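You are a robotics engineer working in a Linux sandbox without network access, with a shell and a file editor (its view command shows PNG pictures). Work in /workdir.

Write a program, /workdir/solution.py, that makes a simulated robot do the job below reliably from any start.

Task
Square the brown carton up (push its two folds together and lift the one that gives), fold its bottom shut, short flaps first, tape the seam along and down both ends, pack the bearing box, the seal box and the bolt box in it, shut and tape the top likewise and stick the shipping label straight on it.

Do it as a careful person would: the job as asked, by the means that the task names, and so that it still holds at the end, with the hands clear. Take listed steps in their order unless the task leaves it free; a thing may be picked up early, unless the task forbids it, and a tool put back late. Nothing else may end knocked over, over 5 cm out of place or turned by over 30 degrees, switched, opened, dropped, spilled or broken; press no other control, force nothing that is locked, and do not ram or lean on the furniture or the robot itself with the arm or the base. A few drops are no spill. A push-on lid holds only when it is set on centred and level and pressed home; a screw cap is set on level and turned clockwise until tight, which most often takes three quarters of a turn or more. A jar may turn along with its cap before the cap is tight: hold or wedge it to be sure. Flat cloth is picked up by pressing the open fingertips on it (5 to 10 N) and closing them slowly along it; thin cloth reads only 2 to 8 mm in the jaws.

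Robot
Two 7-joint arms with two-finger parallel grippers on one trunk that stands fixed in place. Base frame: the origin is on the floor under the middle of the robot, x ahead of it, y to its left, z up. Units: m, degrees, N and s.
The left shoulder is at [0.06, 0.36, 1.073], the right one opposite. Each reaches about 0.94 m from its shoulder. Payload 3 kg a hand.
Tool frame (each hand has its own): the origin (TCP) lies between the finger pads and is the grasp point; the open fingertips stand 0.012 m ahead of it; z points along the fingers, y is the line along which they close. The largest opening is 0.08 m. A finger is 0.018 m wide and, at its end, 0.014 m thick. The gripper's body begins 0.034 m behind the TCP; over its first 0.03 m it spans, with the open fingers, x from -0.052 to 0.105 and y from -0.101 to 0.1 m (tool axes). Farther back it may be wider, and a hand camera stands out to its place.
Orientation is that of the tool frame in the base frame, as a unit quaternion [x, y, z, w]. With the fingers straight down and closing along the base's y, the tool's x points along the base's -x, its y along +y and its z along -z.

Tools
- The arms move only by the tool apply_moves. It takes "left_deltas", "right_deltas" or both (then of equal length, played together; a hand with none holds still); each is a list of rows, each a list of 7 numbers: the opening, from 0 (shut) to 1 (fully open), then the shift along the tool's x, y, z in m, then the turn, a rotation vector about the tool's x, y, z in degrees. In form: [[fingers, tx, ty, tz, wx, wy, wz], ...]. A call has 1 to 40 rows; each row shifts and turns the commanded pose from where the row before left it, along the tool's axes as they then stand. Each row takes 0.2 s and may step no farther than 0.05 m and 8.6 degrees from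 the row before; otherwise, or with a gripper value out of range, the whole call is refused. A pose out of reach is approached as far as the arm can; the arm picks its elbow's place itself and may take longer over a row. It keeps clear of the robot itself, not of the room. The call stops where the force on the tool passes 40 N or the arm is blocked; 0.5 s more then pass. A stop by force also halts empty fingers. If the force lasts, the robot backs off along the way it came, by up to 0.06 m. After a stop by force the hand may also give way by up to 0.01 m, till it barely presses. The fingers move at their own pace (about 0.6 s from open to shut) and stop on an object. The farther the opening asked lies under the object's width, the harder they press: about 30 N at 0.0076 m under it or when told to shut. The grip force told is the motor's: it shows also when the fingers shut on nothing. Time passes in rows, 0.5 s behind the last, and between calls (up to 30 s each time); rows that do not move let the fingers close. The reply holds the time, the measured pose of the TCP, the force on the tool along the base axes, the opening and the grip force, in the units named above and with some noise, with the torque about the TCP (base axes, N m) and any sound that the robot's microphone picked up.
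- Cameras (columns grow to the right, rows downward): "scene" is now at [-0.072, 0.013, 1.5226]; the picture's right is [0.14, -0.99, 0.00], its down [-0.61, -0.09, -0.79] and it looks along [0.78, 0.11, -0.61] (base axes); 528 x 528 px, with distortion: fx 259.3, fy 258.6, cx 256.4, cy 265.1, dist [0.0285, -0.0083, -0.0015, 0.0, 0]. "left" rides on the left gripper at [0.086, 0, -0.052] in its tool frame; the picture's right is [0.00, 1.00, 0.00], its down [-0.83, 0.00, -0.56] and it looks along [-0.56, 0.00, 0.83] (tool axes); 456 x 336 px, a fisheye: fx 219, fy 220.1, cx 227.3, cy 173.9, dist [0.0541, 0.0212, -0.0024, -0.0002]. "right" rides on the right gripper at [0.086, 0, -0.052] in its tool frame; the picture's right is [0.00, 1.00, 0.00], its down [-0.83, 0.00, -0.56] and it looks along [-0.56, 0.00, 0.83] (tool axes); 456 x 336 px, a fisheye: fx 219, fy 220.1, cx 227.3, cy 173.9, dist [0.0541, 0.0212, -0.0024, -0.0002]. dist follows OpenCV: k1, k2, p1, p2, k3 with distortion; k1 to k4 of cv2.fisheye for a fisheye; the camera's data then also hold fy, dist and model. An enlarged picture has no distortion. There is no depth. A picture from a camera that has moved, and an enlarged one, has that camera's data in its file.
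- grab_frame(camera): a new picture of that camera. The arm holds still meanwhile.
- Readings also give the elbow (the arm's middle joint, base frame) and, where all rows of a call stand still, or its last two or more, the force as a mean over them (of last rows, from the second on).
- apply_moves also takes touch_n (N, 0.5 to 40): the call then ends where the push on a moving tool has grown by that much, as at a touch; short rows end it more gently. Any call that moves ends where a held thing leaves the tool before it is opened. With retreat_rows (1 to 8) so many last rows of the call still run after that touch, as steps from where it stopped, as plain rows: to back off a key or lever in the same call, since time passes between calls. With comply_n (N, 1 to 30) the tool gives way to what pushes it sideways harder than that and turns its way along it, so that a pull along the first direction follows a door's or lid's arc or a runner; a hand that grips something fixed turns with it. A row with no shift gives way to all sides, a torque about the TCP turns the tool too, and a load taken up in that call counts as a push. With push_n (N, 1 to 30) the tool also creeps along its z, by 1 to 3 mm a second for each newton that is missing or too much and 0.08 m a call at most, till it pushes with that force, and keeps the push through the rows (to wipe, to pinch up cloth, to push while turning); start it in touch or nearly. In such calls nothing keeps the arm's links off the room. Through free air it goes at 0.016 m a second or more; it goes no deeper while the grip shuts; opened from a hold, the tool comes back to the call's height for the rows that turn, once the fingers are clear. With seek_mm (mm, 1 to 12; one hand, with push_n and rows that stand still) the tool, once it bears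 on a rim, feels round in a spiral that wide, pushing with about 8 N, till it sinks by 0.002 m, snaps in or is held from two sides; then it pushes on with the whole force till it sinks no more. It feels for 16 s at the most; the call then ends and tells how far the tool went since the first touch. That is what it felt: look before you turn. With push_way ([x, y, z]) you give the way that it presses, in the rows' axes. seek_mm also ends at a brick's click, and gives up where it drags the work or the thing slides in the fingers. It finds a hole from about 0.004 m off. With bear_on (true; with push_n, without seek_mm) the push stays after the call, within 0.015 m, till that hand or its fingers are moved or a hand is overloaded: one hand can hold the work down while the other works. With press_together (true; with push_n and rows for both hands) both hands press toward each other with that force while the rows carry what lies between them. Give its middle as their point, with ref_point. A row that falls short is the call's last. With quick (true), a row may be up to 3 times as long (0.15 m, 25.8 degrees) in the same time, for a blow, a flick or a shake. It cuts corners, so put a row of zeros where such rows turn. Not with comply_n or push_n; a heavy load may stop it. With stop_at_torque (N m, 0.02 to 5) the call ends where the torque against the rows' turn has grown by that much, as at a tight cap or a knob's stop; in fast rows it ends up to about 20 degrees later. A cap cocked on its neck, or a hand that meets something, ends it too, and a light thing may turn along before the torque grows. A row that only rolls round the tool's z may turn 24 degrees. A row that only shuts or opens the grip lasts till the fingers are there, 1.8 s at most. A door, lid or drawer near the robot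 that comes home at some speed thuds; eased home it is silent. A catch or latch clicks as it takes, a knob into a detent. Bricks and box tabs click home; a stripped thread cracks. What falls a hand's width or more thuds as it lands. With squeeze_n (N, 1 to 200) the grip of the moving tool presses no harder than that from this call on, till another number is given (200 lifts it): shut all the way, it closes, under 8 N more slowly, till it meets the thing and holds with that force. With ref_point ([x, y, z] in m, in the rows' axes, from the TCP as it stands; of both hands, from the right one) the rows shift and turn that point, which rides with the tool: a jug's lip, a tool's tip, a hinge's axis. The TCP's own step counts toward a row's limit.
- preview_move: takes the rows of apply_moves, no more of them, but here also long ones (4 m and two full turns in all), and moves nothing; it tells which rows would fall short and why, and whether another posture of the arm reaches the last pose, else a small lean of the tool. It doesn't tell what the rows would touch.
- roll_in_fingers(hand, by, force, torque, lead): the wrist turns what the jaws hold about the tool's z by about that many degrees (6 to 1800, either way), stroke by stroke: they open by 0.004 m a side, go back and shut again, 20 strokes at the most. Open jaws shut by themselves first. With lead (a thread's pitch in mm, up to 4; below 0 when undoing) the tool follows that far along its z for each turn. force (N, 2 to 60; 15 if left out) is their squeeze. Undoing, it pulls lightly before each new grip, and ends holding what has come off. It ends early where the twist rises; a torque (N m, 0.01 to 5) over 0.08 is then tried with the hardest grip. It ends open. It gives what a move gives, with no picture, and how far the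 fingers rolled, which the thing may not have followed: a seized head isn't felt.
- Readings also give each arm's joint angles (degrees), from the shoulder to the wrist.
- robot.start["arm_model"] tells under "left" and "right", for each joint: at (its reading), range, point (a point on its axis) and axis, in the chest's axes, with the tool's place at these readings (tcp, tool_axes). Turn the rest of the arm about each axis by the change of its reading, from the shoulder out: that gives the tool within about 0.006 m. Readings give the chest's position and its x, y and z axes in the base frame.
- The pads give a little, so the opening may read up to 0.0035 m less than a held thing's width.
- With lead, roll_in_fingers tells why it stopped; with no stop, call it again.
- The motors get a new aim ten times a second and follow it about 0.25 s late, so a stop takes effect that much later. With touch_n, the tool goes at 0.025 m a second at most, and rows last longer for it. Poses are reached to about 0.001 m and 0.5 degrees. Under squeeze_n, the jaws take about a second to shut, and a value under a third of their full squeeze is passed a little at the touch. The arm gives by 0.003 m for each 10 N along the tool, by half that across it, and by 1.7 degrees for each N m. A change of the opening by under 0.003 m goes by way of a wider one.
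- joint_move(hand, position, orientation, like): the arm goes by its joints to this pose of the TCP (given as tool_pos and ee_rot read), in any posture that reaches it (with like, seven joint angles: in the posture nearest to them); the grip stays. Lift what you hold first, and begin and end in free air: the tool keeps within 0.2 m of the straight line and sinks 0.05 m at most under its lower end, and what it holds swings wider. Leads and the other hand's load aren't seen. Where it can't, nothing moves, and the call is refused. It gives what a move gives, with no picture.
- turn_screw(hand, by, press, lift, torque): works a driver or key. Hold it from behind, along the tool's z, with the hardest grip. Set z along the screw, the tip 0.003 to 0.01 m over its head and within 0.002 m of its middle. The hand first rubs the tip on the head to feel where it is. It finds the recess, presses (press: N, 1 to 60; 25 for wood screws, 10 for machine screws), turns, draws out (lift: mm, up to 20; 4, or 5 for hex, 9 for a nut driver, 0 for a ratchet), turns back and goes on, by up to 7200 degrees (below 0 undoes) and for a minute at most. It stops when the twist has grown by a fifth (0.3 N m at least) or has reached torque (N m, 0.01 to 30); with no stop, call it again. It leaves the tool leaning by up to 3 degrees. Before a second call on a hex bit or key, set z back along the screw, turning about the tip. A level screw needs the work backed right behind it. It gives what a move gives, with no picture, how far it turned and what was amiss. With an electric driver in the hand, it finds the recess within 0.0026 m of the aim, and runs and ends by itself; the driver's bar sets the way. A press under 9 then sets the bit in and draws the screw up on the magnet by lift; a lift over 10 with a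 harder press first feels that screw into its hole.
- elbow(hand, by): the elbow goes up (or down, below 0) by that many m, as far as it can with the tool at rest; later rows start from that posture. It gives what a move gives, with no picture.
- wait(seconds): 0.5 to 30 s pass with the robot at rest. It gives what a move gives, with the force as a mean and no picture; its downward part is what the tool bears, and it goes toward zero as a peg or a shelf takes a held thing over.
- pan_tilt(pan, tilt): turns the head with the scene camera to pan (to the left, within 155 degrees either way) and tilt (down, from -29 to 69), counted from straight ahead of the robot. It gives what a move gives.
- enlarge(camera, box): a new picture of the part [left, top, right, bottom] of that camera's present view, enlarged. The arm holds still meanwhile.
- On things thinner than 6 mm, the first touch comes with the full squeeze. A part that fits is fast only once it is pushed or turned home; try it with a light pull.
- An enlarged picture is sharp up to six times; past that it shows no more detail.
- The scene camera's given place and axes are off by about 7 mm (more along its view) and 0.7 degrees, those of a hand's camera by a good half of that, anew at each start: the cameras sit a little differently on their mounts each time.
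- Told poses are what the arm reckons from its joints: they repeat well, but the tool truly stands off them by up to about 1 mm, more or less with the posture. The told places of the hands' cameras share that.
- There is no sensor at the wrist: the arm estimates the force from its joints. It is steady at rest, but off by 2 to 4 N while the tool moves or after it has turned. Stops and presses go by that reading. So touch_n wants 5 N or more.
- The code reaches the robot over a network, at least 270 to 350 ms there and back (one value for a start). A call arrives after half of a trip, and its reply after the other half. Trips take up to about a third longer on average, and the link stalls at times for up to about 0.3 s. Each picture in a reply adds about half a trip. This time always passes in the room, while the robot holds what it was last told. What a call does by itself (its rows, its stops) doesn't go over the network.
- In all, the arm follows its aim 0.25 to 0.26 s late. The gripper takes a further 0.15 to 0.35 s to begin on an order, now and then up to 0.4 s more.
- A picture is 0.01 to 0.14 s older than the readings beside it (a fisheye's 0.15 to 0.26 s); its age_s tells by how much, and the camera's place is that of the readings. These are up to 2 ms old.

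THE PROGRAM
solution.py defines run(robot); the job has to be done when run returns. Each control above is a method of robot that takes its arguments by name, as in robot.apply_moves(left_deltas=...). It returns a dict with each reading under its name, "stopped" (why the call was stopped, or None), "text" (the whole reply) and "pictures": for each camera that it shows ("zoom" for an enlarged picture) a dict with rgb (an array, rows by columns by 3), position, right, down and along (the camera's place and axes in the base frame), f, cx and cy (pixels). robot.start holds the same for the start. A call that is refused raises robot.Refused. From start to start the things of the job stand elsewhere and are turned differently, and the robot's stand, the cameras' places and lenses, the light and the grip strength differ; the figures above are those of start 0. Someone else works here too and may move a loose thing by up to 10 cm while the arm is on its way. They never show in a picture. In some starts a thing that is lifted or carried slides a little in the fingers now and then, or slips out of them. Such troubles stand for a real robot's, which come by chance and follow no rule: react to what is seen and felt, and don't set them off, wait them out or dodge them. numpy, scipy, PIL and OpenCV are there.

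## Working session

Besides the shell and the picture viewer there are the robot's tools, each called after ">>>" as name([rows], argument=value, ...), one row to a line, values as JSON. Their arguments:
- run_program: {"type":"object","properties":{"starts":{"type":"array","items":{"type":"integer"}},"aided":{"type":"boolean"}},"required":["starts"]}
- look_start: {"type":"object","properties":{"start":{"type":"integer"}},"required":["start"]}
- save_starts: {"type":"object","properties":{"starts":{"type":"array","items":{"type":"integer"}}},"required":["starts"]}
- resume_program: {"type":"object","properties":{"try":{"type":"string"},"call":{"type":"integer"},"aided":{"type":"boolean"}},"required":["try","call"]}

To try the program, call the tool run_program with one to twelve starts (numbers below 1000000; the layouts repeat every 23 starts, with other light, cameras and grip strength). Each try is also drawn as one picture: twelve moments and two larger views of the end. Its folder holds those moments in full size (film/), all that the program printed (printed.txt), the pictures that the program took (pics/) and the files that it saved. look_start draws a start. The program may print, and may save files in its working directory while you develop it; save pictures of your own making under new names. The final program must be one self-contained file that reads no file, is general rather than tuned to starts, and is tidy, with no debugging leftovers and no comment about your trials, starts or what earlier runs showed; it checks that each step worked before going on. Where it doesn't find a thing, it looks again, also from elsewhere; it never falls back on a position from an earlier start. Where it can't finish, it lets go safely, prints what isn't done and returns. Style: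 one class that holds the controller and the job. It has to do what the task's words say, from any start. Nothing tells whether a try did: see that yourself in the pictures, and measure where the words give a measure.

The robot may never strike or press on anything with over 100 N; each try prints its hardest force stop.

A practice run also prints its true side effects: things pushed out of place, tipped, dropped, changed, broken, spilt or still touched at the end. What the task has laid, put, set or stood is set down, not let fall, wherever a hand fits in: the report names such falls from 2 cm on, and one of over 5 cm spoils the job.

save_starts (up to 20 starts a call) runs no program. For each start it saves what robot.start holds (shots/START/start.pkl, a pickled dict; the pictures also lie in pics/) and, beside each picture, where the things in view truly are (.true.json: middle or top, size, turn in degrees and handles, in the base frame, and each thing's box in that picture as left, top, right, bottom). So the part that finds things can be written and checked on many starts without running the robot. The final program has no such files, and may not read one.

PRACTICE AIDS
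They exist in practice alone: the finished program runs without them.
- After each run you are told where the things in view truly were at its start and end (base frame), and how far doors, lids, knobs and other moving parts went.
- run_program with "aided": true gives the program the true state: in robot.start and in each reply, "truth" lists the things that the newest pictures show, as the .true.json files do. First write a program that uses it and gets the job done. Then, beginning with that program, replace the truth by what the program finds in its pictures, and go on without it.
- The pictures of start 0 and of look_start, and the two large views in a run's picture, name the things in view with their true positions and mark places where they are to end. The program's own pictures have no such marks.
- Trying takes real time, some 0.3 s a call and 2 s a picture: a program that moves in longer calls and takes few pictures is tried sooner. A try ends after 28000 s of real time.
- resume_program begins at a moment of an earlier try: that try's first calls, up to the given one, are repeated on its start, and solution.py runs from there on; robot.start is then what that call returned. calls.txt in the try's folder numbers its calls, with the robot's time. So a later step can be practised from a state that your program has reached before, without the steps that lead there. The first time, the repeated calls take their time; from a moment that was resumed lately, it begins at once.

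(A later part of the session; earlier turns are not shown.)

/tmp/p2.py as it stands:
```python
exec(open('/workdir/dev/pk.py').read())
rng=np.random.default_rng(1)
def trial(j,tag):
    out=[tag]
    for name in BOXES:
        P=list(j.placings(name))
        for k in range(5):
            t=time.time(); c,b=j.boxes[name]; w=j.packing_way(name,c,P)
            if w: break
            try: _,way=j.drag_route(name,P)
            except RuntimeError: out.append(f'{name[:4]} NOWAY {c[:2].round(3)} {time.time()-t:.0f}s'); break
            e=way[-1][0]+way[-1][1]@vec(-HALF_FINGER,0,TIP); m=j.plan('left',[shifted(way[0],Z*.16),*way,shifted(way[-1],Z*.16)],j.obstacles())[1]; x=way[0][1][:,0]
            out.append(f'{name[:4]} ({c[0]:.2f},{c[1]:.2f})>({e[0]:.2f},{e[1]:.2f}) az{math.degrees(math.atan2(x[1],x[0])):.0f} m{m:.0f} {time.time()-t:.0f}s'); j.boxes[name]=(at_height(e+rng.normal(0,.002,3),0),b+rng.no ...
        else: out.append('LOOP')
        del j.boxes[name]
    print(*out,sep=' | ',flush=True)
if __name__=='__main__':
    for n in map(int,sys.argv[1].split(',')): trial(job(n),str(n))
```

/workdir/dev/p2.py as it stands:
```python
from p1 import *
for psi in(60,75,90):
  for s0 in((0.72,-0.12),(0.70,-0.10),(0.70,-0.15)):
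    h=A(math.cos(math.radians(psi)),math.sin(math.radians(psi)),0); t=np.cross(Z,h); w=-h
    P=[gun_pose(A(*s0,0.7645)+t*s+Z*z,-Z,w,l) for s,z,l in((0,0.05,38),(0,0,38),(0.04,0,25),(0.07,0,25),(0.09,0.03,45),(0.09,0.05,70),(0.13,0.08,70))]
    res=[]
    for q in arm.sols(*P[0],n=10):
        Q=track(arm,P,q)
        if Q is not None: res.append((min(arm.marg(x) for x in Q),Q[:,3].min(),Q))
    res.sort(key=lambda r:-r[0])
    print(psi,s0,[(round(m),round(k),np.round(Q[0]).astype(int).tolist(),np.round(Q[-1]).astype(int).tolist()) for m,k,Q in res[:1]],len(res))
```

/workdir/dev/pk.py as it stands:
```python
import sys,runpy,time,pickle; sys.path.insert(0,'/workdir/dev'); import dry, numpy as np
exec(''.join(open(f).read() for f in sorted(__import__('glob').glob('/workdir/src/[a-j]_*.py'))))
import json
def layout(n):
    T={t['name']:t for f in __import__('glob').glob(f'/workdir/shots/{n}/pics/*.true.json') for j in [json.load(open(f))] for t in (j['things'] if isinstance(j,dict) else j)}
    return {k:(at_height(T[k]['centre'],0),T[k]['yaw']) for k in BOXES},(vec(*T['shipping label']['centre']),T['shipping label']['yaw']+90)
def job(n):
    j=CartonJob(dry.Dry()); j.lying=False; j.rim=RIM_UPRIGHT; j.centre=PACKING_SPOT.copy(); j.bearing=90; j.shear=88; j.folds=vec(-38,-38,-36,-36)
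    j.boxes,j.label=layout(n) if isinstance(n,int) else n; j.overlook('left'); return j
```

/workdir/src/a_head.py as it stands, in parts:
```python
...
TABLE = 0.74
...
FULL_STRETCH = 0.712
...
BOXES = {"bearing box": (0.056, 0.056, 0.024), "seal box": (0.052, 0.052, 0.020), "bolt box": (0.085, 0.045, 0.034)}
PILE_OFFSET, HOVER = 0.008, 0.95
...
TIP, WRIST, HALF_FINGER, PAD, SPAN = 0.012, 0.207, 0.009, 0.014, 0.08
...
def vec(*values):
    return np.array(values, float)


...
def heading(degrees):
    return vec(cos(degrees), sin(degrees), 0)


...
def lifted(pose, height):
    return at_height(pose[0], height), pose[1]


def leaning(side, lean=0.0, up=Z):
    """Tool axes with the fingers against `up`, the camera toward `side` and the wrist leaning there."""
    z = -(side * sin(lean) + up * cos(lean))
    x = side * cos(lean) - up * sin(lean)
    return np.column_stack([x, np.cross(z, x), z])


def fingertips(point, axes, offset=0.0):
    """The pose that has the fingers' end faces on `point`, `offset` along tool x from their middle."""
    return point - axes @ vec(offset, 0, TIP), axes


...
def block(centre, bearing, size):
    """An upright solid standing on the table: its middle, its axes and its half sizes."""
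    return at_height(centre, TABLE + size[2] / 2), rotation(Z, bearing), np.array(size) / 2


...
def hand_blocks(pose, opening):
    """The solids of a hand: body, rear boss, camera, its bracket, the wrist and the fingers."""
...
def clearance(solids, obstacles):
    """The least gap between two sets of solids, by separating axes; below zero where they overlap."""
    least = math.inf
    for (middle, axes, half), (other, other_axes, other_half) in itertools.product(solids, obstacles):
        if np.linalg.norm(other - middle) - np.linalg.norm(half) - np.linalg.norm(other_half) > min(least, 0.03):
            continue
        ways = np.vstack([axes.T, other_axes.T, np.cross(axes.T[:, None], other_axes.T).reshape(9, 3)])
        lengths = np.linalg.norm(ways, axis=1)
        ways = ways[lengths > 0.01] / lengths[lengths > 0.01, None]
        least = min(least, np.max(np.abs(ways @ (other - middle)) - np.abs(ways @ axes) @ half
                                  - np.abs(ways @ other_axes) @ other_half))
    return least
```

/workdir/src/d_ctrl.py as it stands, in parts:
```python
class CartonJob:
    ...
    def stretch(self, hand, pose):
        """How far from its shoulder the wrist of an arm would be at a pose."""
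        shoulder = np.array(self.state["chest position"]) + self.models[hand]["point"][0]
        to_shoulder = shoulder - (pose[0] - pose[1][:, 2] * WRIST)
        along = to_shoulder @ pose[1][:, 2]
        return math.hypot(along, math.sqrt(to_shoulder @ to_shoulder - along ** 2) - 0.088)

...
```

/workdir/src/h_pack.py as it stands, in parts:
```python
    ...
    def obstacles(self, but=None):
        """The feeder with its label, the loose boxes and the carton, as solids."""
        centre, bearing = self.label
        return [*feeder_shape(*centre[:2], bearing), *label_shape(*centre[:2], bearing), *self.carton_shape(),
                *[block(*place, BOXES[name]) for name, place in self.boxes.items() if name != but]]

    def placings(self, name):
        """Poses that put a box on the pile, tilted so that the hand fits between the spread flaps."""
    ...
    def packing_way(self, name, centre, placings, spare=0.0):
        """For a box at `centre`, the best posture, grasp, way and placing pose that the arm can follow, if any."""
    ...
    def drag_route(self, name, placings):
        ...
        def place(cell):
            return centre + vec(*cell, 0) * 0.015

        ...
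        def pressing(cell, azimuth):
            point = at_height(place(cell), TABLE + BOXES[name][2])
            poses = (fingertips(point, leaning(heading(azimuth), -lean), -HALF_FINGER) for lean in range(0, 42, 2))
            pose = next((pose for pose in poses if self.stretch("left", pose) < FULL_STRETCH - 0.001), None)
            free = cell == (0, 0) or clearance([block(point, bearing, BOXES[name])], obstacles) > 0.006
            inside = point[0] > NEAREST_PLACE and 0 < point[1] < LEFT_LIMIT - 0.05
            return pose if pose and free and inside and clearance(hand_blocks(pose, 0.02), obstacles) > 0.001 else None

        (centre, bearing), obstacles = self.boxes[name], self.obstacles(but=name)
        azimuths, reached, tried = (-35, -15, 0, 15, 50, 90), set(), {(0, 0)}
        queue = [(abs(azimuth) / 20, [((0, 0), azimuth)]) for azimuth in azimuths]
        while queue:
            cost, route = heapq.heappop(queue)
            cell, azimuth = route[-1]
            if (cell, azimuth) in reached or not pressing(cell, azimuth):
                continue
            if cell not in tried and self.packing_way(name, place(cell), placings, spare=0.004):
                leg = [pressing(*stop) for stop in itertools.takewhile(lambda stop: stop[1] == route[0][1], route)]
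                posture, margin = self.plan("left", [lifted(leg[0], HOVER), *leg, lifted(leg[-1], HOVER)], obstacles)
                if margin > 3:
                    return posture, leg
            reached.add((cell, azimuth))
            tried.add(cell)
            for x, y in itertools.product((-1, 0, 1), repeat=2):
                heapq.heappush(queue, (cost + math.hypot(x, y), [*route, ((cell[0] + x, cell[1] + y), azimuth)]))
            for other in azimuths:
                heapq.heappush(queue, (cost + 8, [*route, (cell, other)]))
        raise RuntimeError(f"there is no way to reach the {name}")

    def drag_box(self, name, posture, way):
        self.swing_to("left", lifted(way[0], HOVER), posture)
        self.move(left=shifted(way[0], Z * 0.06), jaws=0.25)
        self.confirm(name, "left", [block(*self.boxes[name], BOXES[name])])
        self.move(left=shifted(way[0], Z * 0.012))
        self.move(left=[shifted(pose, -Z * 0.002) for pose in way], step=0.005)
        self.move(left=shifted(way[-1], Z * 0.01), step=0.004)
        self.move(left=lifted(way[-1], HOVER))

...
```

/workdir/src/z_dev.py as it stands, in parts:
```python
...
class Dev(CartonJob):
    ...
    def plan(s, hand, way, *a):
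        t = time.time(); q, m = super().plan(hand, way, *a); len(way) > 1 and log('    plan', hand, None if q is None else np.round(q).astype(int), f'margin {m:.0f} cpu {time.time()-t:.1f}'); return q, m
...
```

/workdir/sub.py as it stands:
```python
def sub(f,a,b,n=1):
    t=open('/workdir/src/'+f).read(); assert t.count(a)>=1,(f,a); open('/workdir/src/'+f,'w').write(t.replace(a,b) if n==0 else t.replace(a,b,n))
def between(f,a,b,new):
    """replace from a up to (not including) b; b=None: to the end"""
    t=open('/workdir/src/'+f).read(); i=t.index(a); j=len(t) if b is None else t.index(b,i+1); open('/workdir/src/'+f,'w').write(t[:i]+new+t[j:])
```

```bash
cd /workdir && cat > /tmp/p3.py <<'E'
exec(open('/workdir/dev/pk.py').read())
j=job(3); 
for n in list(BOXES)[:2]: del j.boxes[n]
name='bolt box'; c,b=j.boxes[name]; obs=j.obstacles(but=name); P=list(j.placings(name))
for az in (-15,0,15):
  print('az',az)
  for y in (.165,.15,.135,.12,.105,.09):
    row=[]
    for x in np.arange(.81,.905,.015):
        point=vec(x,y,TABLE+.034)
        poses=(fingertips(point, leaning(heading(az), -lean), -HALF_FINGER) for lean in range(0, 42, 2))
        pose=next((p for p in poses if j.stretch('left',p)<FULL_STRETCH-.001),None)
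        if pose is None: row.append('      -     '); continue
        row.append('%3d %3d %3d%s'%(min(99,clearance([block(point,b,BOXES[name])],obs)*1e3),min(99,clearance(hand_blocks(pose,.02),obs)*1e3),j.plan('left',[pose],obs)[1],'*' if az==0 and j.packing_way(name,point,P,.004) else ' '))
    print(y,*row,sep='|')
E
python3 /tmp/p3.py
```

```text
az -15
0.165|-24  -8  25 |-24  -7  25 |-23   3  25 |-10   5  25 |  4   2  24 | 19  -1  21 | 34   0  17 
0.15| -9   4  25 |-10   2  25 | -8   3  25 | -6   7  23 |  6   4  18 | 21   2  15 | 36   0  14 
0.135|  5   5  25 |  4   4  25 |  6   3  22 |  7  11  18 |  9  19  13 | 23  16   9 | 38  13   9 
0.12| 20   0  25 | 19   3  25 | 21   3  20 | 22  13  14 | 24  19   4 | 26  25  -2 | 99  27   0 
0.105| 34 -13  23 | 34  -7  23 | 36  -2  15 | 37   5   7 | 39  13  -1 | 99  21 -14 | 99  27  -8 
0.09| 40 -17  25 | 49 -10  21 | 51  -2  13 | 99   3   3 | 99  11  -6 | 99  19 -21 | 99  16 -16 
az 0
0.165|-24  -8  25 |-24  -9  25 |-23  -1  25 |-10   2  22 |  4   0  21 | 19   2  16 | 34   1  14 
0.15| -9   2  25 |-10   1  25 | -8   1  24 | -6   1  20 |  6   2  15 | 21  11   9 | 36  16   8 
0.135|  5   4  25 |  4   3  25 |  6   3  20 |  7   1  14 |  9   2   6 | 23  11  -1 | 38  18  -2 
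0.12| 20   4  25 | 19   3  25 | 21   2  17 | 22   1   9 | 24   3  -5 | 26  11 -13 | 99  18 -12 
0.105| 34   4  23*| 34   3  20 | 36   1  12 | 37   0   2 | 39   3 -12 | 99  11 -25 | 99  15 -10 
0.09| 40   2  25 | 49   3  20 | 51   1   8 | 99   0   0 | 99   3 -14 | 99  11 -30 | 99  14 -15 
az 15
0.165|-24  -8  25 |-24  -9  25 |-23  -9  24 |-10   1  22 |  4   0  16 | 19  -2   9 | 34  -4   9 
0.15| -9   0  25 |-10   0  25 | -8   1  23 | -6   1  16 |  6   0   7 | 21  -3  -2 | 36  -4  -1 
0.135|  5   4  25 |  4   3  25 |  6   2  17 |  7   1   8 |  9  -1  -4 | 23  -4 -15 | 38  -4 -11 
0.12| 20   4  25 | 19   3  24 | 21   2  16 | 22   0   1 | 24  -2 -14 | 26  -6 -25 | 99  -6 -12 
0.105| 34   4  24 | 34   3  20 | 36   1  10 | 37   0  -2 | 39  -3 -17 | 99  -7 -36 |      -     
0.09| 40   5  25 | 49   6  17 | 51   5   8 | 99   4  -2 | 99   0 -22 | 99  -3 -35 |      -     
```

```bash
cd /workdir && cat > /tmp/e.py <<'E'
from sub import *
sub('h_pack.py','if margin > 3:','if margin > -2:')
sub('h_pack.py','''            for x, y in itertools.product((-1, 0, 1), repeat=2):
                heapq.heappush(queue, (cost + math.hypot(x, y), [*route, ((cell[0] + x, cell[1] + y), azimuth)]))
''','''            cost += 0.02 / np.linalg.norm(place(cell) - self.centre)
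            for x, y in itertools.product((-1, 0, 1), repeat=2):
                heapq.heappush(queue, (cost + math.hypot(x, y), [*route, ((cell[0] + x, cell[1] + y), azimuth)]))
''')
sub('h_pack.py','(cost + 8,','(cost + 12,')
E
PYTHONPATH=. python3 /tmp/e.py; cat > /tmp/p4.py <<'E'
exec(open('/tmp/p2.py').read().split("if __name__")[0])
seed=int(sys.argv[1]); rng=np.random.default_rng(seed)
for k in range(int(sys.argv[2])):
    n=[3,3,0,1,2,4,5,6,7,8][k%10]; B,L=layout(n)
    B={m:(c+vec(*rng.normal(0,.0015,2),0),b+rng.normal(0,1)) for m,(c,b) in B.items()}; L=(L[0]+vec(*rng.normal(0,.0015,2),0),L[1]+rng.normal(0,1))
    tag=str(n)
    if k>=2:
      while 1:
        m=list(BOXES)[rng.integers(3)]; d=heading(rng.uniform(0,360))*rng.uniform(.04,.1); c=B[m][0]+d; b=B[m][1]+rng.uniform(-20,20)
        j=job((dict(B),L))
        if .57<c[0]<.95 and c[1]<.48 and clearance([block(c,b,BOXES[m])],j.obstacles(but=m))>.015: B[m]=(c,b); tag+=f' {m[:4]}>{c[:2].round(2)}'; break
    trial(job((B,L)),tag)
E
(timeout 500 python3 /tmp/p4.py 1 20 >/tmp/o1 & timeout 500 python3 /tmp/p4.py 2 20 >/tmp/o2; wait); cat /tmp/o1 /tmp/o2
```

```text
3 | bolt (0.90,0.15)>(0.81,0.11) az0 m7 3s
3 | bolt (0.90,0.15)>(0.84,0.12) az-15 m10 57s | bolt (0.84,0.12)>(0.84,0.36) az-15 m8 20s
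0 bolt>[0.94 0.11] | bolt NOWAY [0.941 0.113] 0s
1 bolt>[0.94 0.21] | bolt NOWAY [0.942 0.209] 0s
2 bolt>[0.94 0.13] | bolt NOWAY [0.941 0.135] 0s
4 bolt>[0.93 0.34] | bolt (0.93,0.34)>(0.84,0.37) az0 m23 2s
5 seal>[0.79 0.31] | bolt (0.91,0.17)>(0.83,0.20) az15 m16 1s
6 bear>[0.65 0.41] | bolt (0.92,0.19)>(0.83,0.19) az0 m20 1s
7 seal>[0.61 0.24] | bolt (0.92,0.16)>(0.81,0.16) az0 m14 1s
8 seal>[0.65 0.16] | bolt (0.91,0.18)>(0.82,0.19) az15 m14 2s
3 bolt>[0.89 0.09] | bolt NOWAY [0.889 0.094] 104s
3 bear>[0.71 0.4 ] | bolt (0.90,0.15)>(0.81,0.11) az0 m8 2s
0 seal>[0.69 0.26] | bolt (0.92,0.16)>(0.82,0.15) az0 m11 4s
1 seal>[0.75 0.27] | bolt (0.89,0.23)>(0.83,0.23) az0 m23 1s
2 bolt>[0.87 0.22] | bolt (0.87,0.22)>(0.84,0.22) az0 m25 4s
4 bear>[0.7  0.46] | bolt (0.90,0.25)>(0.85,0.37) az0 m23 2s
5 bear>[0.76 0.44] | bolt (0.91,0.16)>(0.84,0.21) az15 m16 2s
6 seal>[0.82 0.19] | bolt (0.92,0.19)>(0.83,0.19) az0 m21 1s
7 bolt>[0.89 0.23] | bolt NOWAY [0.89  0.231] 0s
8 bear>[0.59 0.36] | bolt (0.91,0.17)>(0.82,0.17) az0 m18 4s
3 | bolt (0.90,0.15)>(0.81,0.11) az0 m9 3s
3 | bolt (0.90,0.15)>(0.81,0.11) az0 m8 2s
0 bear>[0.57 0.4 ] | bolt (0.92,0.16)>(0.83,0.21) az0 m17 2s
1 bolt>[0.92 0.18] | bolt (0.92,0.18)>(0.83,0.20) az0 m19 3s
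2 bear>[0.64 0.39] | bolt (0.92,0.17)>(0.83,0.20) az0 m18 7s
4 bolt>[0.9 0.2] | bolt (0.90,0.20)>(0.84,0.37) az0 m22 4s
5 seal>[0.77 0.22] | bolt (0.91,0.17)>(0.83,0.20) az15 m11 1s
6 bolt>[0.85 0.15] | bolt (0.85,0.15)>(0.82,0.18) az0 m20 6s
7 seal>[0.57 0.21] | bolt (0.92,0.17)>(0.82,0.17) az0 m15 2s
8 bear>[0.73 0.36] | bolt (0.91,0.18)>(0.82,0.18) az15 m13 1s
3 bear>[0.7  0.41] | bolt (0.90,0.15)>(0.80,0.13) az0 m8 3s
3 bolt>[0.92 0.24] | bolt NOWAY [0.921 0.245] 0s
0 bolt>[0.95 0.22] | bolt NOWAY [0.946 0.215] 0s
1 bolt>[0.89 0.29] | bolt (0.89,0.29)>(0.85,0.26) az-15 m23 1s
2 bear>[0.69 0.28] | bolt (0.92,0.17)>(0.83,0.20) az0 m18 8s
4 bear>[0.77 0.45] | bolt (0.90,0.25)>(0.85,0.38) az0 m24 2s
5 bear>[0.71 0.44] | bolt (0.91,0.17)>(0.83,0.21) az15 m14 2s
6 bear>[0.61 0.27] | bolt (0.92,0.19)>(0.83,0.19) az0 m21 1s
7 bear>[0.67 0.37] | bolt (0.92,0.16)>(0.81,0.16) az0 m14 1s
8 bear>[0.71 0.36] | bolt (0.91,0.18)>(0.82,0.18) az15 m16 4s
```

```bash
cd /workdir && cat > /tmp/e.py <<'E'
from sub import *
sub('h_pack.py','range(0, 42, 2)','range(0, 60, 2)')
sub('h_pack.py','obstacles) > 0.001 else None','obstacles) > 0 else None')
E
PYTHONPATH=. python3 /tmp/e.py; (timeout 250 python3 /tmp/p4.py 1 5 >/tmp/o1 & timeout 250 python3 /tmp/p4.py 3 2 >/tmp/o2;timeout 250 python3 /tmp/p4.py 4 2 >>/tmp/o2; wait); cat /tmp/o1 /tmp/o2; ./build.py --nosave && ./dry.sh 2>&1 | grep -E "==|FAIL|SETBACK|Error|Trace" | tail -22
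```

```text
3 | bolt (0.90,0.15)>(0.81,0.11) az0 m7 3s
3 | bolt (0.90,0.15)>(0.84,0.36) az-15 m15 4s
0 seal>[0.64 0.18] | bolt (0.92,0.16)>(0.82,0.15) az0 m12 4s
1 bolt>[0.94 0.21] | bolt (0.94,0.21)>(0.84,0.22) az0 m14 3s
2 bolt>[0.88 0.21] | bolt (0.88,0.21)>(0.85,0.24) az0 m24 4s
3 | bolt NOWAY [0.898 0.151] 101s
3 | bolt (0.90,0.15)>(0.81,0.11) az0 m11 2s
3 | bolt (0.90,0.15)>(0.80,0.14) az0 m7 3s
3 | bolt (0.90,0.15)>(0.81,0.09) az0 m9 3s
== 0 calibrating the cameras t=0
== 1 setting the carton up t=9.400000000000002
== 2 folding the short bottom flaps t=89.70000000000041
== 3 shutting and taping the bottom t=115.80000000000058
== 4 turning the carton upright t=312.19999999999277
== 5 spreading the top flaps t=351.499999999991
== 6 spreading the top flaps t=374.89999999999003
== 7 packing the bearing box t=397.6999999999891
== 8 packing the seal box t=423.49999999998795
== 9 packing the bolt box t=447.4999999999869
Traceback (most recent call last):
TypeError: drag() takes 3 positional arguments but 4 were given
```

```bash
cd /workdir && cat > /tmp/e.py <<'E'
from sub import *
between('h_pack.py','        (centre, bearing), obstacles = self.boxes[name], self.obstacles(but=name)\n        azimuths','    def drag_box','''        def onward(cell, azimuth):
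            steps = [(math.hypot(x, y), ((cell[0] + x, cell[1] + y), azimuth))
                     for x, y in itertools.product((-1, 0, 1), repeat=2)] if azimuth is not None else []
            turns = [(12 + abs(other) / 20, (cell, other)) for other in (-35, -15, 0, 15, 50, 90)]
            return [(cost, stop) for cost, stop in steps + turns if stop not in cramped and pressing(*stop)]

        @lru_cache(None)
        def grippable(cell):
            return cell != (0, 0) and self.packing_way(name, place(cell), placings, spare=0.004)

        (centre, bearing), obstacles, cramped = self.boxes[name], self.obstacles(but=name), set()
        while route := shortest_route(((0, 0), None), onward, lambda cell, _: grippable(cell)):
            tight = {stop for stop in route if self.plan("left", [pressing(*stop)], obstacles)[1] < 2}
            if not tight:
                leg = [pressing(*stop) for stop in itertools.takewhile(lambda stop: stop[1] == route[0][1], route)]
                return self.plan("left", [lifted(leg[0], HOVER), *leg, lifted(leg[-1], HOVER)], obstacles)[0], leg
            cramped |= tight
        raise RuntimeError(f"there is no way to reach the {name}")

''')
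sub('a_head.py','''    return least
''','''    return least


def shortest_route(start, onward, is_goal):
    """The cheapest chain of stops from a start to a goal; onward(*stop) lists the next ones with their costs."""
    queue, reached = [(0.0, [start])], set()
    while queue:
        cost, route = heapq.heappop(queue)
        if route[-1] not in reached:
            reached.add(route[-1])
            if is_goal(*route[-1]):
                return route[1:]
            for extra, stop in onward(*route[-1]):
                heapq.heappush(queue, (cost + extra, [*route, stop]))
    return None
''')
E
cat dev/sub.py 2>/dev/null || cat sub.py; PYTHONPATH=. python3 /tmp/e.py; grep -n "drag" dev/dry.py dev/*.py | head; (timeout 250 python3 /tmp/p4.py 1 10 >/tmp/o1 & timeout 250 python3 /tmp/p4.py 3 2 >/tmp/o2;timeout 250 python3 /tmp/p4.py 4 2 >>/tmp/o2; timeout 250 python3 /tmp/p4.py 5 2 >>/tmp/o2; wait); cat /tmp/o1 /tmp/o2
```

```text
def sub(f,a,b,n=1):
    t=open('/workdir/src/'+f).read(); assert t.count(a)>=1,(f,a); open('/workdir/src/'+f,'w').write(t.replace(a,b) if n==0 else t.replace(a,b,n))
def between(f,a,b,new):
    """replace from a up to (not including) b; b=None: to the end"""
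    t=open('/workdir/src/'+f).read(); i=t.index(a); j=len(t) if b is None else t.index(b,i+1); open('/workdir/src/'+f,'w').write(t[:i]+new+t[j:])
dev/e7.py:9:        b.go(right=[top(a,0.004) for a in np.linspace(a0,goal,8)[1:]],v=0.01); b.show('dragged',['right']); a1=ang()
3 | bolt (0.90,0.15)>(0.81,0.11) az0 m7 4s
3 | bolt (0.90,0.15)>(0.84,0.36) az-15 m15 6s
0 seal>[0.64 0.18] | bolt (0.92,0.16)>(0.82,0.15) az0 m7 5s
1 bolt>[0.94 0.21] | bolt (0.94,0.21)>(0.84,0.22) az0 m14 4s
2 bolt>[0.88 0.21] | bolt (0.88,0.21)>(0.85,0.24) az0 m24 6s
4 bear>[0.76 0.41] | bolt (0.90,0.25)>(0.85,0.37) az0 m24 3s
5 bolt>[0.82 0.13]
6 bear>[0.65 0.41] | bolt (0.92,0.19)>(0.83,0.19) az0 m21 3s
7 bolt>[0.95 0.26] | bolt NOWAY [0.949 0.259] 9s
8 bolt>[0.94 0.15] | bolt NOWAY [0.941 0.153] 0s
3 | bolt (0.90,0.15)>(0.88,0.15) az0 m10 10s | bolt (0.88,0.15)>(0.82,0.12) az-15 m12 8s | bolt (0.82,0.12)>(0.69,0.16) az50 m22 7s
3 | bolt (0.90,0.15)>(0.81,0.11) az0 m7 4s | bolt (0.80,0.11)>(0.68,0.17) az50 m25 8s
3 | bolt (0.90,0.15)>(0.80,0.14) az0 m7 5s
3 | bolt (0.90,0.15)>(0.81,0.09) az0 m4 5s
3 | bolt (0.90,0.15)>(0.81,0.10) az0 m6 4s | bolt (0.81,0.11)>(0.69,0.17) az50 m25 7s
3 | bolt (0.90,0.15)>(0.84,0.36) az-15 m13 5s
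```

```bash
cd /workdir && grep -rn "def drag" dev/ dry.sh *.py | grep -v solution; cat dry.sh; cat res.sh
```

```text
dry.sh:27:def drag(s,n,w): db(s,n,w); s.dragged=1
#!/bin/bash
cd /tmp; rm -f log.txt; python3 - "$@" <<'P'
import sys,runpy; sys.path.insert(0,'/workdir/dev'); import dry, numpy as np
G=runpy.run_path('/workdir/solution.py'); Dev=G['Dev']; G=Dev.move.__globals__; globals().update({k:v for k,v in G.items() if k[0]!='_'}); r=dry.Dry(); r.pan_tilt=lambda **k:r.reply()
Dev.give=lambda s,h:np.array([0,.01 if h=='left' else -.01,0])
def pto(s,st,inw): s.roll_tape(np.array(st)+np.array([*inw,0])*0.005); return np.array([*inw,0])*0.005
Dev.press_tape_on=pto; Dev.confirm=lambda *a:None; Dev.view=lambda *a:None; Dev.handle_in_hand=lambda s:(np.zeros(3),np.eye(3)); Dev.label_in_hand=lambda s:s.label_hold
def find(s,name,hands,mo):
    if os.environ.get('ALT'):
        it=iter((0,0,0,1)); CartonJob.find(s,name,hands,lambda v:(0,next(it)))
    if name=='carton': return (*s.centre[:2],s.bearing,s.shear,*([] if s.lying else s.folds))
    return {'tape gun':(.724,-.379,10),'label':(.815,.335,0),'bearing box':(.65,.34,87),'seal box':(.66,.24,87),'bolt box':(.91,.175,87) if not hasattr(s,'dragged') else (.8,.17,87)}[name]
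Dev.find=find; G['fit_outline']=lambda *a,**k:(FITS.append((np.ones(21),1)),FITS[-1])[1]
def persist(s,name,done,action,hands=HANDS):
    if name.startswith('squaring'):
        s.centre=vec(.7,0,0); s.bearing=10; s.park(); s.square_up(); s.centre=WORK_SPOT.copy(); s.bearing=0; s.park(); s.square_up(); s.park(); s.square_up(); s.park(); return
    if name.startswith('sliding'):
        c={k:v.cell_contents for k,v in zip(done.__code__.co_freevars,done.__closure__)}
        if not done(): action(); s.centre,s.bearing=c['spot'].copy(),c['bearing']; s.find_carton()
        return
    if name.startswith('packing'): r.held=BOXES[name[12:]][1]
    if not s.lying and hands==HANDS: s.find_carton()
    action(); r.held=.022
    if name.startswith('turning'): s.bearing=90
    if name.startswith('sticking'): s.park()
Dev.persist=persist; db=Dev.drag_box
def drag(s,n,w): db(s,n,w); s.dragged=1
Dev.drag_box=drag
try: G['run'](r)
finally: print(open('log.txt').read())
P
#!/bin/bash
# res.sh N [pattern]: short account of the last N runs
for d in $(ls -d /workdir/runs/*/ | sort -V | tail -${1:-1}); do echo "#### $d"; grep -E "${2:-FAIL|TEXT|PEEK end|== 17}" $d/log.txt | grep -v -E "heard: (rip|snap)(, rip)*'\]" | cut -c1-${3:-200} | head -${4:-12}; grep -E "^==" $d/log.txt | tail -1; head -8 $d/printed.txt | tr '\n' ';' | cut -c1-400; echo; done
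```

```bash
cd /workdir && sed -i 's/def drag(s,n,w): db(s,n,w)/def drag(s,*a): db(s,*a)/' dry.sh && sed -i 's/${2:-FAIL|TEXT|PEEK end|== 17}/${2:-SETBACK|FAILED|SEE!|CONF!|LABEL}/' res.sh && ./build.py --nosave && ./dry.sh 2>&1 | grep -E "==|FAIL|SETBACK|Error|Trace" | tail -6; ./build.py --quiet
```

```text
== 9 packing the bolt box t=447.4999999999869
== 10 raising the long top flaps t=481.99999999998545
== 11 folding the short top flaps t=490.6999999999851
== 12 shutting and taping the top t=529.8999999999851
== 13 sticking the label on t=728.7000000000162
== 14 end t=796.4000000000259
```

>>> run_program(starts=[0,3,4,5], aided=true)

```text
start 0: the program ran to its end; ended at 721 s after 338 calls; force stops 0; side effects: none; picture: runs/062_start0/film.png
truly, at the start (base frame, m): brown carton middle [0.674, 0.072, 0.742], turned -89.0 degrees; bearing box middle [0.608, 0.341, 0.752], turned -78.0 degrees; brown carton inside top [0.63, 0.071, 0.818], turned -89.0 degrees; seal box middle [0.603, 0.251, 0.75], turned -85.0 degrees; bolt box middle [0.924, 0.163, 0.757], turned -101.0 degrees; shipping label middle [0.768, 0.316, 0.815], turned -56.0 degrees; brown carton back bottom flap middle [0.589, -0.08, 0.751], turned to 0.0 degrees (shut 90.0, open 0.0); brown carton back wall middle [0.678, -0.078, 0.751], turned to 178.0 degrees (shut 90.0, open 0.0); brown carton front bottom flap middle [0.585, 0.07, 0.742], turned to 0.0 degrees (shut 90.0, open 0.0); brown carton left bottom flap middle [0.589, 0.1, 0.748], turned to 0.0 degrees (shut 90.0, open 0.0); brown carton back top flap middle [0.766, -0.076, 0.751], turned to 0.0 degrees (shut 90.0, open 0.0); label feeder middle [0.79, 0.331, 0.777], turned -56.0 degrees;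 brown carton left wall middle [0.673, 0.102, 0.748], turned to 2.0 degrees (shut 90.0, open 0.0); brown carton front top flap middle [0.763, 0.074, 0.742], turned to 0.0 degrees (shut 90.0, open 0.0); brown carton left top flap middle [0.758, 0.104, 0.748], turned to 0.0 degrees (shut 90.0, open 0.0)
truly, at the end (base frame, m): brown carton middle [0.651, -0.13, 0.793], turned 180.0 degrees; bearing box middle [0.648, -0.045, 0.755], turned -1.0 degrees; brown carton inside top [0.651, -0.053, 0.748], turned 180.0 degrees; seal box middle [0.625, 0.105, 0.75], turned -88.0 degrees; bolt box middle [0.924, 0.163, 0.757], turned -101.0 degrees; shipping label middle [0.768, 0.316, 0.815], turned -56.0 degrees; brown carton back top flap middle [0.646, 0.048, 0.873], turned to -38.5 degrees (shut 90.0, open 0.0); label feeder middle [0.79, 0.331, 0.777], turned -56.0 degrees; brown carton front top flap middle [0.651, -0.154, 0.873], turned to -38.8 degrees (shut 90.0, open 0.0); brown carton back wall middle [0.646, 0.024, 0.792], turned to 92.3 degrees (shut 90.0, open 0.0); brown carton left top flap middle [0.778, -0.053, 0.87], turned to -36.7 degrees (shut 90.0, open 0.0); brown carton right top flap middle [0.519, -0.053, 0.87], turned to -36.6 degrees (shut 90.0, open 0.0); brown carton left wall middle [0.755, -0.054, 0.792], turned to 87.7 degrees (shut 90.0, open 0.0); brown carton back bottom flap middle [0.646, -0.014, 0.742], turned to 89.9 degrees (shut 90.0, open 0.0); brown carton right wall middle [0.542, -0.052, 0.792], turned to 87.7 degrees (shut 90.0, open 0.0)
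truly, parts that move: brown carton back bottom flap turns from 90 (shut) to 0 (open) degrees: 0 at the start, 0 to 90.3 on the way, 89.9 at the end; brown carton back wall turns from 90 (shut) to 0 (open) degrees: 178 at the start, 45 to 178 on the way, 92.3 at the end; brown carton front bottom flap turns from 90 (shut) to 0 (open) degrees: 0 at the start, 0 to 90.4 on the way, 90 at the end; brown carton left bottom flap turns from 90 (shut) to 0 (open) degrees: 0 at the start, 0 to 109.3 on the way, 89.7 at the end; brown carton back top flap turns from 90 (shut) to 0 (open) degrees: 0 at the start, -78.1 to 3.3 on the way, -38.5 at the end; brown carton left wall turns from 90 (shut) to 0 (open) degrees: 2 at the start, 2 to 135 on the way, 87.7 at the end; brown carton front top flap turns from 90 (shut) to 0 (open) degrees: 0 at the start, -78.4 to 3.7 on the way, -38.8 at the end; brown carton left top flap turns from 90 (shut) to 0 (open) degrees: 0 at the start, -74.9 to 0.4 on the way, -36.7 at the end
Setback in shutting and taping the bottom: a pose was out of reach
Setback in shutting and taping the bottom: a pose was out of reach
Setback in shutting and taping the bottom: a pose was out of reach
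Setback in shutting and taping the bottom: a pose was out of reach
Setback in packing the seal box: stopped in row 13 (left hand): the held thing left the tool; the commanded pose is now the measured one
Setback in packing the seal box: there is no way to reach the seal box
Setback in packing the seal box: there is no way to reach the seal box

start 3: the program ran to its end; ended at 1245 s after 529 calls; force stops 0; side effects: none; picture: runs/062_start3/film.png
truly, at the start (base frame, m): bearing box middle [0.669, 0.358, 0.752], turned -86.0 degrees; brown carton inside top [0.631, 0.051, 0.818], turned -98.0 degrees; seal box middle [0.623, 0.212, 0.75], turned -89.0 degrees; bolt box middle [0.901, 0.151, 0.757], turned -84.0 degrees; shipping label middle [0.76, 0.255, 0.815], turned -98.0 degrees; brown carton back bottom flap middle [0.568, -0.091, 0.751], turned to 0.0 degrees (shut 90.0, open 0.0); brown carton back wall middle [0.656, -0.103, 0.751], turned to 178.0 degrees (shut 90.0, open 0.0); brown carton front bottom flap middle [0.587, 0.057, 0.742], turned to 0.0 degrees (shut 90.0, open 0.0); brown carton left bottom flap middle [0.595, 0.086, 0.748], turned to 0.0 degrees (shut 90.0, open 0.0); brown carton back top flap middle [0.744, -0.115, 0.751], turned to 0.0 degrees (shut 90.0, open 0.0); brown carton left wall middle [0.679, 0.075, 0.748], turned to 2.0 degrees (shut 90.0, open 0.0); brown carton front top flap middle [0.764, 0.034, 0.742], turned to 0.0 degrees (shut 90.0, open 0.0); brown carton left top flap middle [0.764, 0.064, 0.748], turned to 0.0 degrees (shut 90.0, open 0.0); blue tape gun middle [0.781, -0.34, 0.769], turned 10.0 degrees
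truly, at the end (base frame, m): brown carton middle [0.624, -0.131, 0.793], turned 150.0 degrees; shipping label middle [0.677, -0.03, 0.845], turned -120.0 degrees; brown carton left top flap middle [0.718, -0.099, 0.839], turned to 89.8 degrees (shut 90.0, open 0.0); brown carton front top flap middle [0.643, -0.098, 0.843], turned to 90.1 degrees (shut 90.0, open 0.0); brown carton right top flap middle [0.601, -0.027, 0.839], turned to 89.8 degrees (shut 90.0, open 0.0); brown carton back top flap middle [0.677, -0.028, 0.843], turned to 90.1 degrees (shut 90.0, open 0.0); brown carton left wall middle [0.752, -0.117, 0.792], turned to 87.5 degrees (shut 90.0, open 0.0); brown carton right wall middle [0.568, -0.009, 0.792], turned to 87.5 degrees (shut 90.0, open 0.0); brown carton back wall middle [0.696, 0.005, 0.792], turned to 92.5 degrees (shut 90.0, open 0.0); blue tape gun middle [0.781, -0.339, 0.769], turned 11.0 degrees; label feeder middle [0.786, 0.251, 0.777], turned -98.0 degrees
truly, parts that move: brown carton back bottom flap turns from 90 (shut) to 0 (open) degrees: 0 at the start, 0 to 90.3 on the way, 89.9 at the end; brown carton back wall turns from 90 (shut) to 0 (open) degrees: 178 at the start, 45 to 178 on the way, 92.5 at the end; brown carton front bottom flap turns from 90 (shut) to 0 (open) degrees: 0 at the start, 0 to 90.4 on the way, 89.9 at the end; brown carton left bottom flap turns from 90 (shut) to 0 (open) degrees: 0 at the start, 0 to 110 on the way, 89.7 at the end; brown carton back top flap turns from 90 (shut) to 0 (open) degrees: 0 at the start, -78.5 to 90.3 on the way, 90.1 at the end; brown carton left wall turns from 90 (shut) to 0 (open) degrees: 2 at the start, 2 to 135 on the way, 87.5 at the end; brown carton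 front top flap turns from 90 (shut) to 0 (open) degrees: 0 at the start, -78.8 to 90.4 on the way, 90.1 at the end; brown carton left top flap turns from 90 (shut) to 0 (open) degrees: 0 at the start, -76.1 to 107.8 on the way, 89.8 at the end
Setback in taking the tape gun: stopped in row 9 (right hand): the held thing left the tool; the commanded pose is now the measured one
Setback in sticking the label on: the label has moved

start 4: the program ran to its end; ended at 1474 s after 631 calls; force stops 0; side effects: none; picture: runs/062_start4/film.png
truly, at the start (base frame, m): brown carton middle [0.643, 0.066, 0.742], turned -90.0 degrees; bearing box middle [0.713, 0.386, 0.752], turned -73.0 degrees; brown carton inside top [0.599, 0.065, 0.818], turned -90.0 degrees; seal box middle [0.637, 0.227, 0.75], turned -79.0 degrees; bolt box middle [0.897, 0.248, 0.757], turned -80.0 degrees; shipping label middle [0.749, 0.268, 0.815], turned -100.0 degrees; brown carton back bottom flap middle [0.555, -0.085, 0.751], turned to 0.0 degrees (shut 90.0, open 0.0); brown carton front bottom flap middle [0.555, 0.065, 0.742], turned to 0.0 degrees (shut 90.0, open 0.0); brown carton back wall middle [0.644, -0.084, 0.751], turned to 178.0 degrees (shut 90.0, open 0.0); brown carton left bottom flap middle [0.558, 0.095, 0.748], turned to 0.0 degrees (shut 90.0, open 0.0); brown carton left wall middle [0.643, 0.096, 0.748], turned to 2.0 degrees (shut 90.0, open 0.0); brown carton back top flap middle [0.733, -0.084, 0.751], turned to 0.0 degrees (shut 90.0, open 0.0); label feeder middle [0.775, 0.263, 0.777], turned -100.0 degrees; brown carton front top flap middle [0.732, 0.066, 0.742], turned to 0.0 degrees (shut 90.0, open 0.0); brown carton left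 top flap middle [0.728, 0.096, 0.748], turned to 0.0 degrees (shut 90.0, open 0.0)
truly, at the end (base frame, m): brown carton middle [0.624, -0.132, 0.793], turned 149.0 degrees; shipping label middle [0.676, -0.031, 0.845], turned -121.0 degrees; brown carton left top flap middle [0.718, -0.101, 0.839], turned to 89.7 degrees (shut 90.0, open 0.0); brown carton front top flap middle [0.643, -0.099, 0.843], turned to 90.0 degrees (shut 90.0, open 0.0); brown carton right top flap middle [0.602, -0.028, 0.839], turned to 89.7 degrees (shut 90.0, open 0.0); brown carton back top flap middle [0.677, -0.029, 0.843], turned to 90.0 degrees (shut 90.0, open 0.0); brown carton left wall middle [0.752, -0.119, 0.792], turned to 87.5 degrees (shut 90.0, open 0.0); brown carton right wall middle [0.568, -0.01, 0.792], turned to 87.5 degrees (shut 90.0, open 0.0); brown carton back wall middle [0.696, 0.003, 0.792], turned to 92.5 degrees (shut 90.0, open 0.0); blue tape gun middle [0.74, -0.335, 0.769], turned 7.0 degrees; label feeder middle [0.775, 0.263, 0.777], turned -100.0 degrees; leaflet middle [1.047, -0.111, 0.873], turned -88.0 degrees
truly, parts that move: brown carton back bottom flap turns from 90 (shut) to 0 (open) degrees: 0 at the start, -0.1 to 90.3 on the way, 89.9 at the end; brown carton front bottom flap turns from 90 (shut) to 0 (open) degrees: 0 at the start, -0.1 to 90.4 on the way, 89.9 at the end; brown carton back wall turns from 90 (shut) to 0 (open) degrees: 178 at the start, 45 to 178 on the way, 92.5 at the end; brown carton left bottom flap turns from 90 (shut) to 0 (open) degrees: 0 at the start, 0 to 110.5 on the way, 89.7 at the end; brown carton left wall turns from 90 (shut) to 0 (open) degrees: 2 at the start, 2 to 135 on the way, 87.5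 at the end; brown carton back top flap turns from 90 (shut) to 0 (open) degrees: 0 at the start, -77.9 to 90.3 on the way, 90 at the end; brown carton front top flap turns from 90 (shut) to 0 (open) degrees: 0 at the start, -78.1 to 90.4 on the way, 90 at the end; brown carton left top flap turns from 90 (shut) to 0 (open) degrees: 0 at the start, -75.4 to 107.4 on the way, 89.7 at the end
Setback in shutting and taping the bottom: the tape does not take
Setback in shutting and taping the bottom: the tape does not take

start 5: the program ran to its end; ended at 346 s after 144 calls; force stops 0; side effects: none; picture: runs/062_start5/film.png
truly, at the start (base frame, m): brown carton middle [0.667, 0.054, 0.742], turned -71.0 degrees; bearing box middle [0.779, 0.391, 0.752], turned -92.0 degrees; brown carton inside top [0.625, 0.04, 0.818], turned -71.0 degrees; seal box middle [0.748, 0.278, 0.75], turned -64.0 degrees; bolt box middle [0.908, 0.168, 0.757], turned -105.0 degrees; shipping label middle [0.917, 0.313, 0.815], turned -101.0 degrees; brown carton left bottom flap middle [0.577, 0.055, 0.748], turned to 0.0 degrees (shut 90.0, open 0.0); brown carton front bottom flap middle [0.583, 0.026, 0.742], turned to 0.0 degrees (shut 90.0, open 0.0); brown carton back bottom flap middle [0.631, -0.116, 0.751], turned to 0.0 degrees (shut 90.0, open 0.0); brown carton left wall middle [0.657, 0.083, 0.748], turned to 2.0 degrees (shut 90.0, open 0.0); brown carton back wall middle [0.715, -0.088, 0.751], turned to 178.0 degrees (shut 90.0, open 0.0)
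truly, at the end (base frame, m): bearing box middle [0.779, 0.391, 0.752], turned -92.0 degrees; brown carton inside top [0.625, 0.04, 0.818], turned -71.0 degrees; seal box middle [0.748, 0.278, 0.75], turned -64.0 degrees; bolt box middle [0.908, 0.168, 0.757], turned -105.0 degrees; shipping label middle [0.917, 0.313, 0.815], turned -101.0 degrees; brown carton left bottom flap middle [0.577, 0.055, 0.748], turned to 0.0 degrees (shut 90.0, open 0.0); blue tape gun middle [0.795, -0.343, 0.769], turned 6.0 degrees; brown carton left wall middle [0.657, 0.083, 0.748], turned to 2.0 degrees (shut 90.0, open 0.0); brown carton front bottom flap middle [0.583, 0.026, 0.742], turned to 0.0 degrees (shut 90.0, open 0.0); brown carton right wall middle [0.725, -0.117, 0.744], turned to 2.0 degrees (shut 90.0, open 0.0); brown carton back bottom flap middle [0.631, -0.116, 0.751], turned to 0.0 degrees (shut 90.0, open 0.0); brown carton back wall middle [0.715, -0.088, 0.751], turned to 178.0 degrees (shut 90.0, open 0.0)
truly, parts that move: brown carton left bottom flap turns from 90 (shut) to 0 (open) degrees: 0 at the start, 0 to 0 on the way, 0 at the end; brown carton front bottom flap turns from 90 (shut) to 0 (open) degrees: 0 at the start, 0 to 0 on the way, 0 at the end; brown carton back bottom flap turns from 90 (shut) to 0 (open) degrees: 0 at the start, 0 to 0 on the way, 0 at the end; brown carton left wall turns from 90 (shut) to 0 (open) degrees: 2 at the start, 2 to 2 on the way, 2 at the end; brown carton back wall turns from 90 (shut) to 0 (open) degrees: 178 at the start, 178 to 178 on the way, 178 at the end; brown carton back top flap turns from 90 (shut) to 0 (open) degrees: 0 at the start, 0 to 0 on the way, 0 at the end; brown carton left top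 flap turns from 90 (shut) to 0 (open) degrees: 0 at the start, 0 to 0 on the way, 0 at the end; brown carton front top flap turns from 90 (shut) to 0 (open) degrees: 0 at the start, 0 to 0 on the way, 0 at the end
Setback in calibrating the cameras: the carton is not to be seen
Setback in calibrating the cameras: the carton is not to be seen
Setback in calibrating the cameras: the carton is not to be seen
Setback in calibrating the cameras: the carton is not to be seen
Setback in calibrating the cameras: the carton is not to be seen
Setback in calibrating the cameras: the carton is not to be seen
Setback in calibrating the cameras: the carton is not to be seen
```

```bash
cd /workdir; ./res.sh 4 "SETBACK|FAILED|SEE!|CONF!|LABEL" 210 16
```

```text
#### /workdir/runs/062_start0/
SETBACK RuntimeError('a pose was out of reach') {'left': [-14, 53, 57, 67, -7, 78, -90], 'right': [-6, 65, 16, 23, -15, 100, -1]}
SETBACK RuntimeError('a pose was out of reach') {'left': [-13, 53, 57, 61, -7, 84, -89], 'right': [-5, 61, 8, 26, -8, 100, -2]}
SETBACK RuntimeError('a pose was out of reach') {'left': [-10, 53, 56, 52, -7, 90, -88], 'right': [-4, 62, 8, 23, -7, 102, -2]}
SETBACK RuntimeError('a pose was out of reach') {'left': [-4, 56, 55, 37, -8, 100, -88], 'right': [-4, 58, 7, 27, -6, 102, -2]}
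SETBACK RuntimeError('stopped in row 13 (left hand): the held thing left the tool; the commanded pose is now the measured one') {'left': [31, 47, 14, 62, -29, 91, -44], 'right': [-10, -7, 6, 123, 9, 67, -116]}
SETBACK RuntimeError('there is no way to reach the seal box') {'left': [13, 26, -7, 82, 5, 84, 5], 'right': [-10, -7, 6, 123, 9, 68, -116]}
SETBACK RuntimeError('there is no way to reach the seal box') {'left': [12, 26, -6, 82, 4, 84, 6], 'right': [-10, -7, 6, 123, 9, 68, -115]}
FAILED KeyboardInterrupt()
== 8 packing the seal box t=656.0
Setback in shutting and taping the bottom: a pose was out of reach;Setback in shutting and taping the bottom: a pose was out of reach;Setback in shutting and taping the bottom: a pose was out of reach;Setback in shutting and taping the bottom: a pose was out of reach;Setback in packing the seal box: stopped in row 13 (left hand): the held thing left the tool; the commanded pose is now the measured

#### /workdir/runs/062_start3/
    SEE! 0 carton [668 -29  -8   2] a0.59 err [ 3. -0. -0. -0.] cpu 5.3
    SEE! 1 carton [668 -30  -8   2] a0.59 err None cpu 5.4
    SEE! 2 carton [668 -33  -8   2] a0.68 err [ 2. -4. -0.  0.] cpu 5.8
    SEE! 17 carton [663 -62  61  92  92  98  61  99] a0.70 err [  1.   3.   1.   2.   2.   8. -29.   9.] cpu 1.6
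SETBACK RuntimeError('stopped in row 9 (right hand): the held thing left the tool; the commanded pose is now the measured one') {'left': [10, 24, 26, 116, -28, 24, 25], 'right': [-6, 46, 7, 85, -8, 56, -6]}
    CONF! 46 seal box [-3. -5.] a0.92
    CONF! 51 bolt box [ 1. -5.] a0.76
    CONF! 55 carton [-6. -1.] a0.54
    LABEL False (array([  0.6777,  -0.0329, -30.5082]), 0.0) [0.76, 0.255, 0.815] -98.0 0 (array([ 0.7268, -0.0618,  0.8471]), np.float64(-30.50822892612075))
    CONF! 73 label [ 2. -4.] a0.23
SETBACK RuntimeError('the label has moved') {'left': [54, 42, -41, 116, 146, 18, -30], 'right': [-11, -7, 7, 123, 9, 68, -116]}
    LABEL False (array([  0.6778,  -0.033 , -30.3882]), 0.0) [0.76, 0.255, 0.815] -98.0 0 (array([ 0.7269, -0.0619,  0.8471]), np.float64(-30.388199939510102))
    LABEL True (array([  0.6784,  -0.0294, -30.7771]), np.float64(0.7553763440860215)) [0.677, -0.03, 0.845] -120.0 0 (array([ 0.7275, -0.0616,  0.8471]), np.float64(-30.52628860303092))
== 14 end t=1243.8
Setback in taking the tape gun: stopped in row 9 (right hand): the held thing left the tool; the commanded pose is now the measured one;Setback in sticking the label on: the label has moved;

#### /workdir/runs/062_start4/
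    SEE! 0 carton [639  -9   0   5] a0.59 err [-5.  0. -0.  3.] cpu 5.5
    SEE! 1 carton [638  -9   0   4] a0.61 err None cpu 5.8
SETBACK RuntimeError('the tape does not take') {'left': [10, 25, 25, 116, -28, 23, 26], 'right': [-51, 75, 92, 106, 75, 11, 20]}
SETBACK RuntimeError('the tape does not take') {'left': [9, 25, 27, 116, -29, 24, 26], 'right': [-52, 64, 86, 106, 83, 18, 20]}
    LABEL False (array([  0.677 ,  -0.0336, -30.7047]), 0.0) [0.749, 0.268, 0.815] -100.0 0 (array([ 0.726 , -0.0627,  0.8471]), np.float64(-30.70468195589263))
    LABEL True (array([  0.6762,  -0.0317, -30.722 ]), np.float64(0.7513513513513513)) [0.676, -0.031, 0.845] -121.0 0 (array([ 0.7266, -0.0636,  0.8471]), np.float64(-30.686507081381336))
== 14 end t=1473.1
Setback in shutting and taping the bottom: the tape does not take;Setback in shutting and taping the bottom: the tape does not take;

#### /workdir/runs/062_start5/
    SEE! 0 carton [684  -7  19   5] a0.56 err [-7. 10. -0.  3.] cpu 5.7
    SEE! 1 carton [696 -16  18  -1] a0.44 err None cpu 5.7
    SEE! 2 carton [695 -19  19  -1] a0.46 err [ 4. -2.  0. -3.] cpu 5.5
    SEE! 3 carton [685  -6  18   5] a0.56 err [-6. 11. -1.  3.] cpu 4.8
SETBACK RuntimeError('the carton is not to be seen') {'left': [10, -4, 15, 110, 6, 67, -37], 'right': [0, 22, 12, 76, 4, 84, -97]}
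    SEE! 4 carton [685  -7  18   5] a0.56 err [-6. 10. -0.  3.] cpu 5.3
    SEE! 5 carton [696 -17  18  -1] a0.45 err None cpu 6.0
    SEE! 6 carton [690 -12  20   2] a0.42 err [-1.  5.  1. -0.] cpu 6.2
    SEE! 7 carton [685  -6  18   5] a0.57 err [-6. 11. -1.  3.] cpu 5.8
SETBACK RuntimeError('the carton is not to be seen') {'left': [11, -4, 15, 110, 6, 67, -37], 'right': [-1, 22, 13, 75, 3, 84, -97]}
    SEE! 8 carton [684  -7  19   5] a0.56 err [-7. 10.  0.  3.] cpu 5.6
    SEE! 9 carton [696 -17  18  -1] a0.47 err None cpu 6.1
    SEE! 10 carton [695 -19  19  -1] a0.51 err [ 4. -2. -0. -3.] cpu 6.1
    SEE! 11 carton [685  -6  18   6] a0.55 err [-6. 11. -0.  4.] cpu 5.6
SETBACK RuntimeError('the carton is not to be seen') {'left': [11, -4, 14, 110, 6, 67, -37], 'right': [-1, 22, 14, 76, 3, 84, -96]}
    SEE! 12 carton [684  -7  19   5] a0.56 err [-6. 10. -0.  3.] cpu 6.4
== 0 calibrating the cameras t=0.0
Setback in calibrating the cameras: the carton is not to be seen;Setback in calibrating the cameras: the carton is not to be seen;Setback in calibrating the cameras: the carton is not to be seen;Setback in calibrating the cameras: the carton is not to be seen;Setback in calibrating the cameras: the carton is not to be seen;Setback in calibrating the cameras: the carton is not to be seen;Setback in
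```

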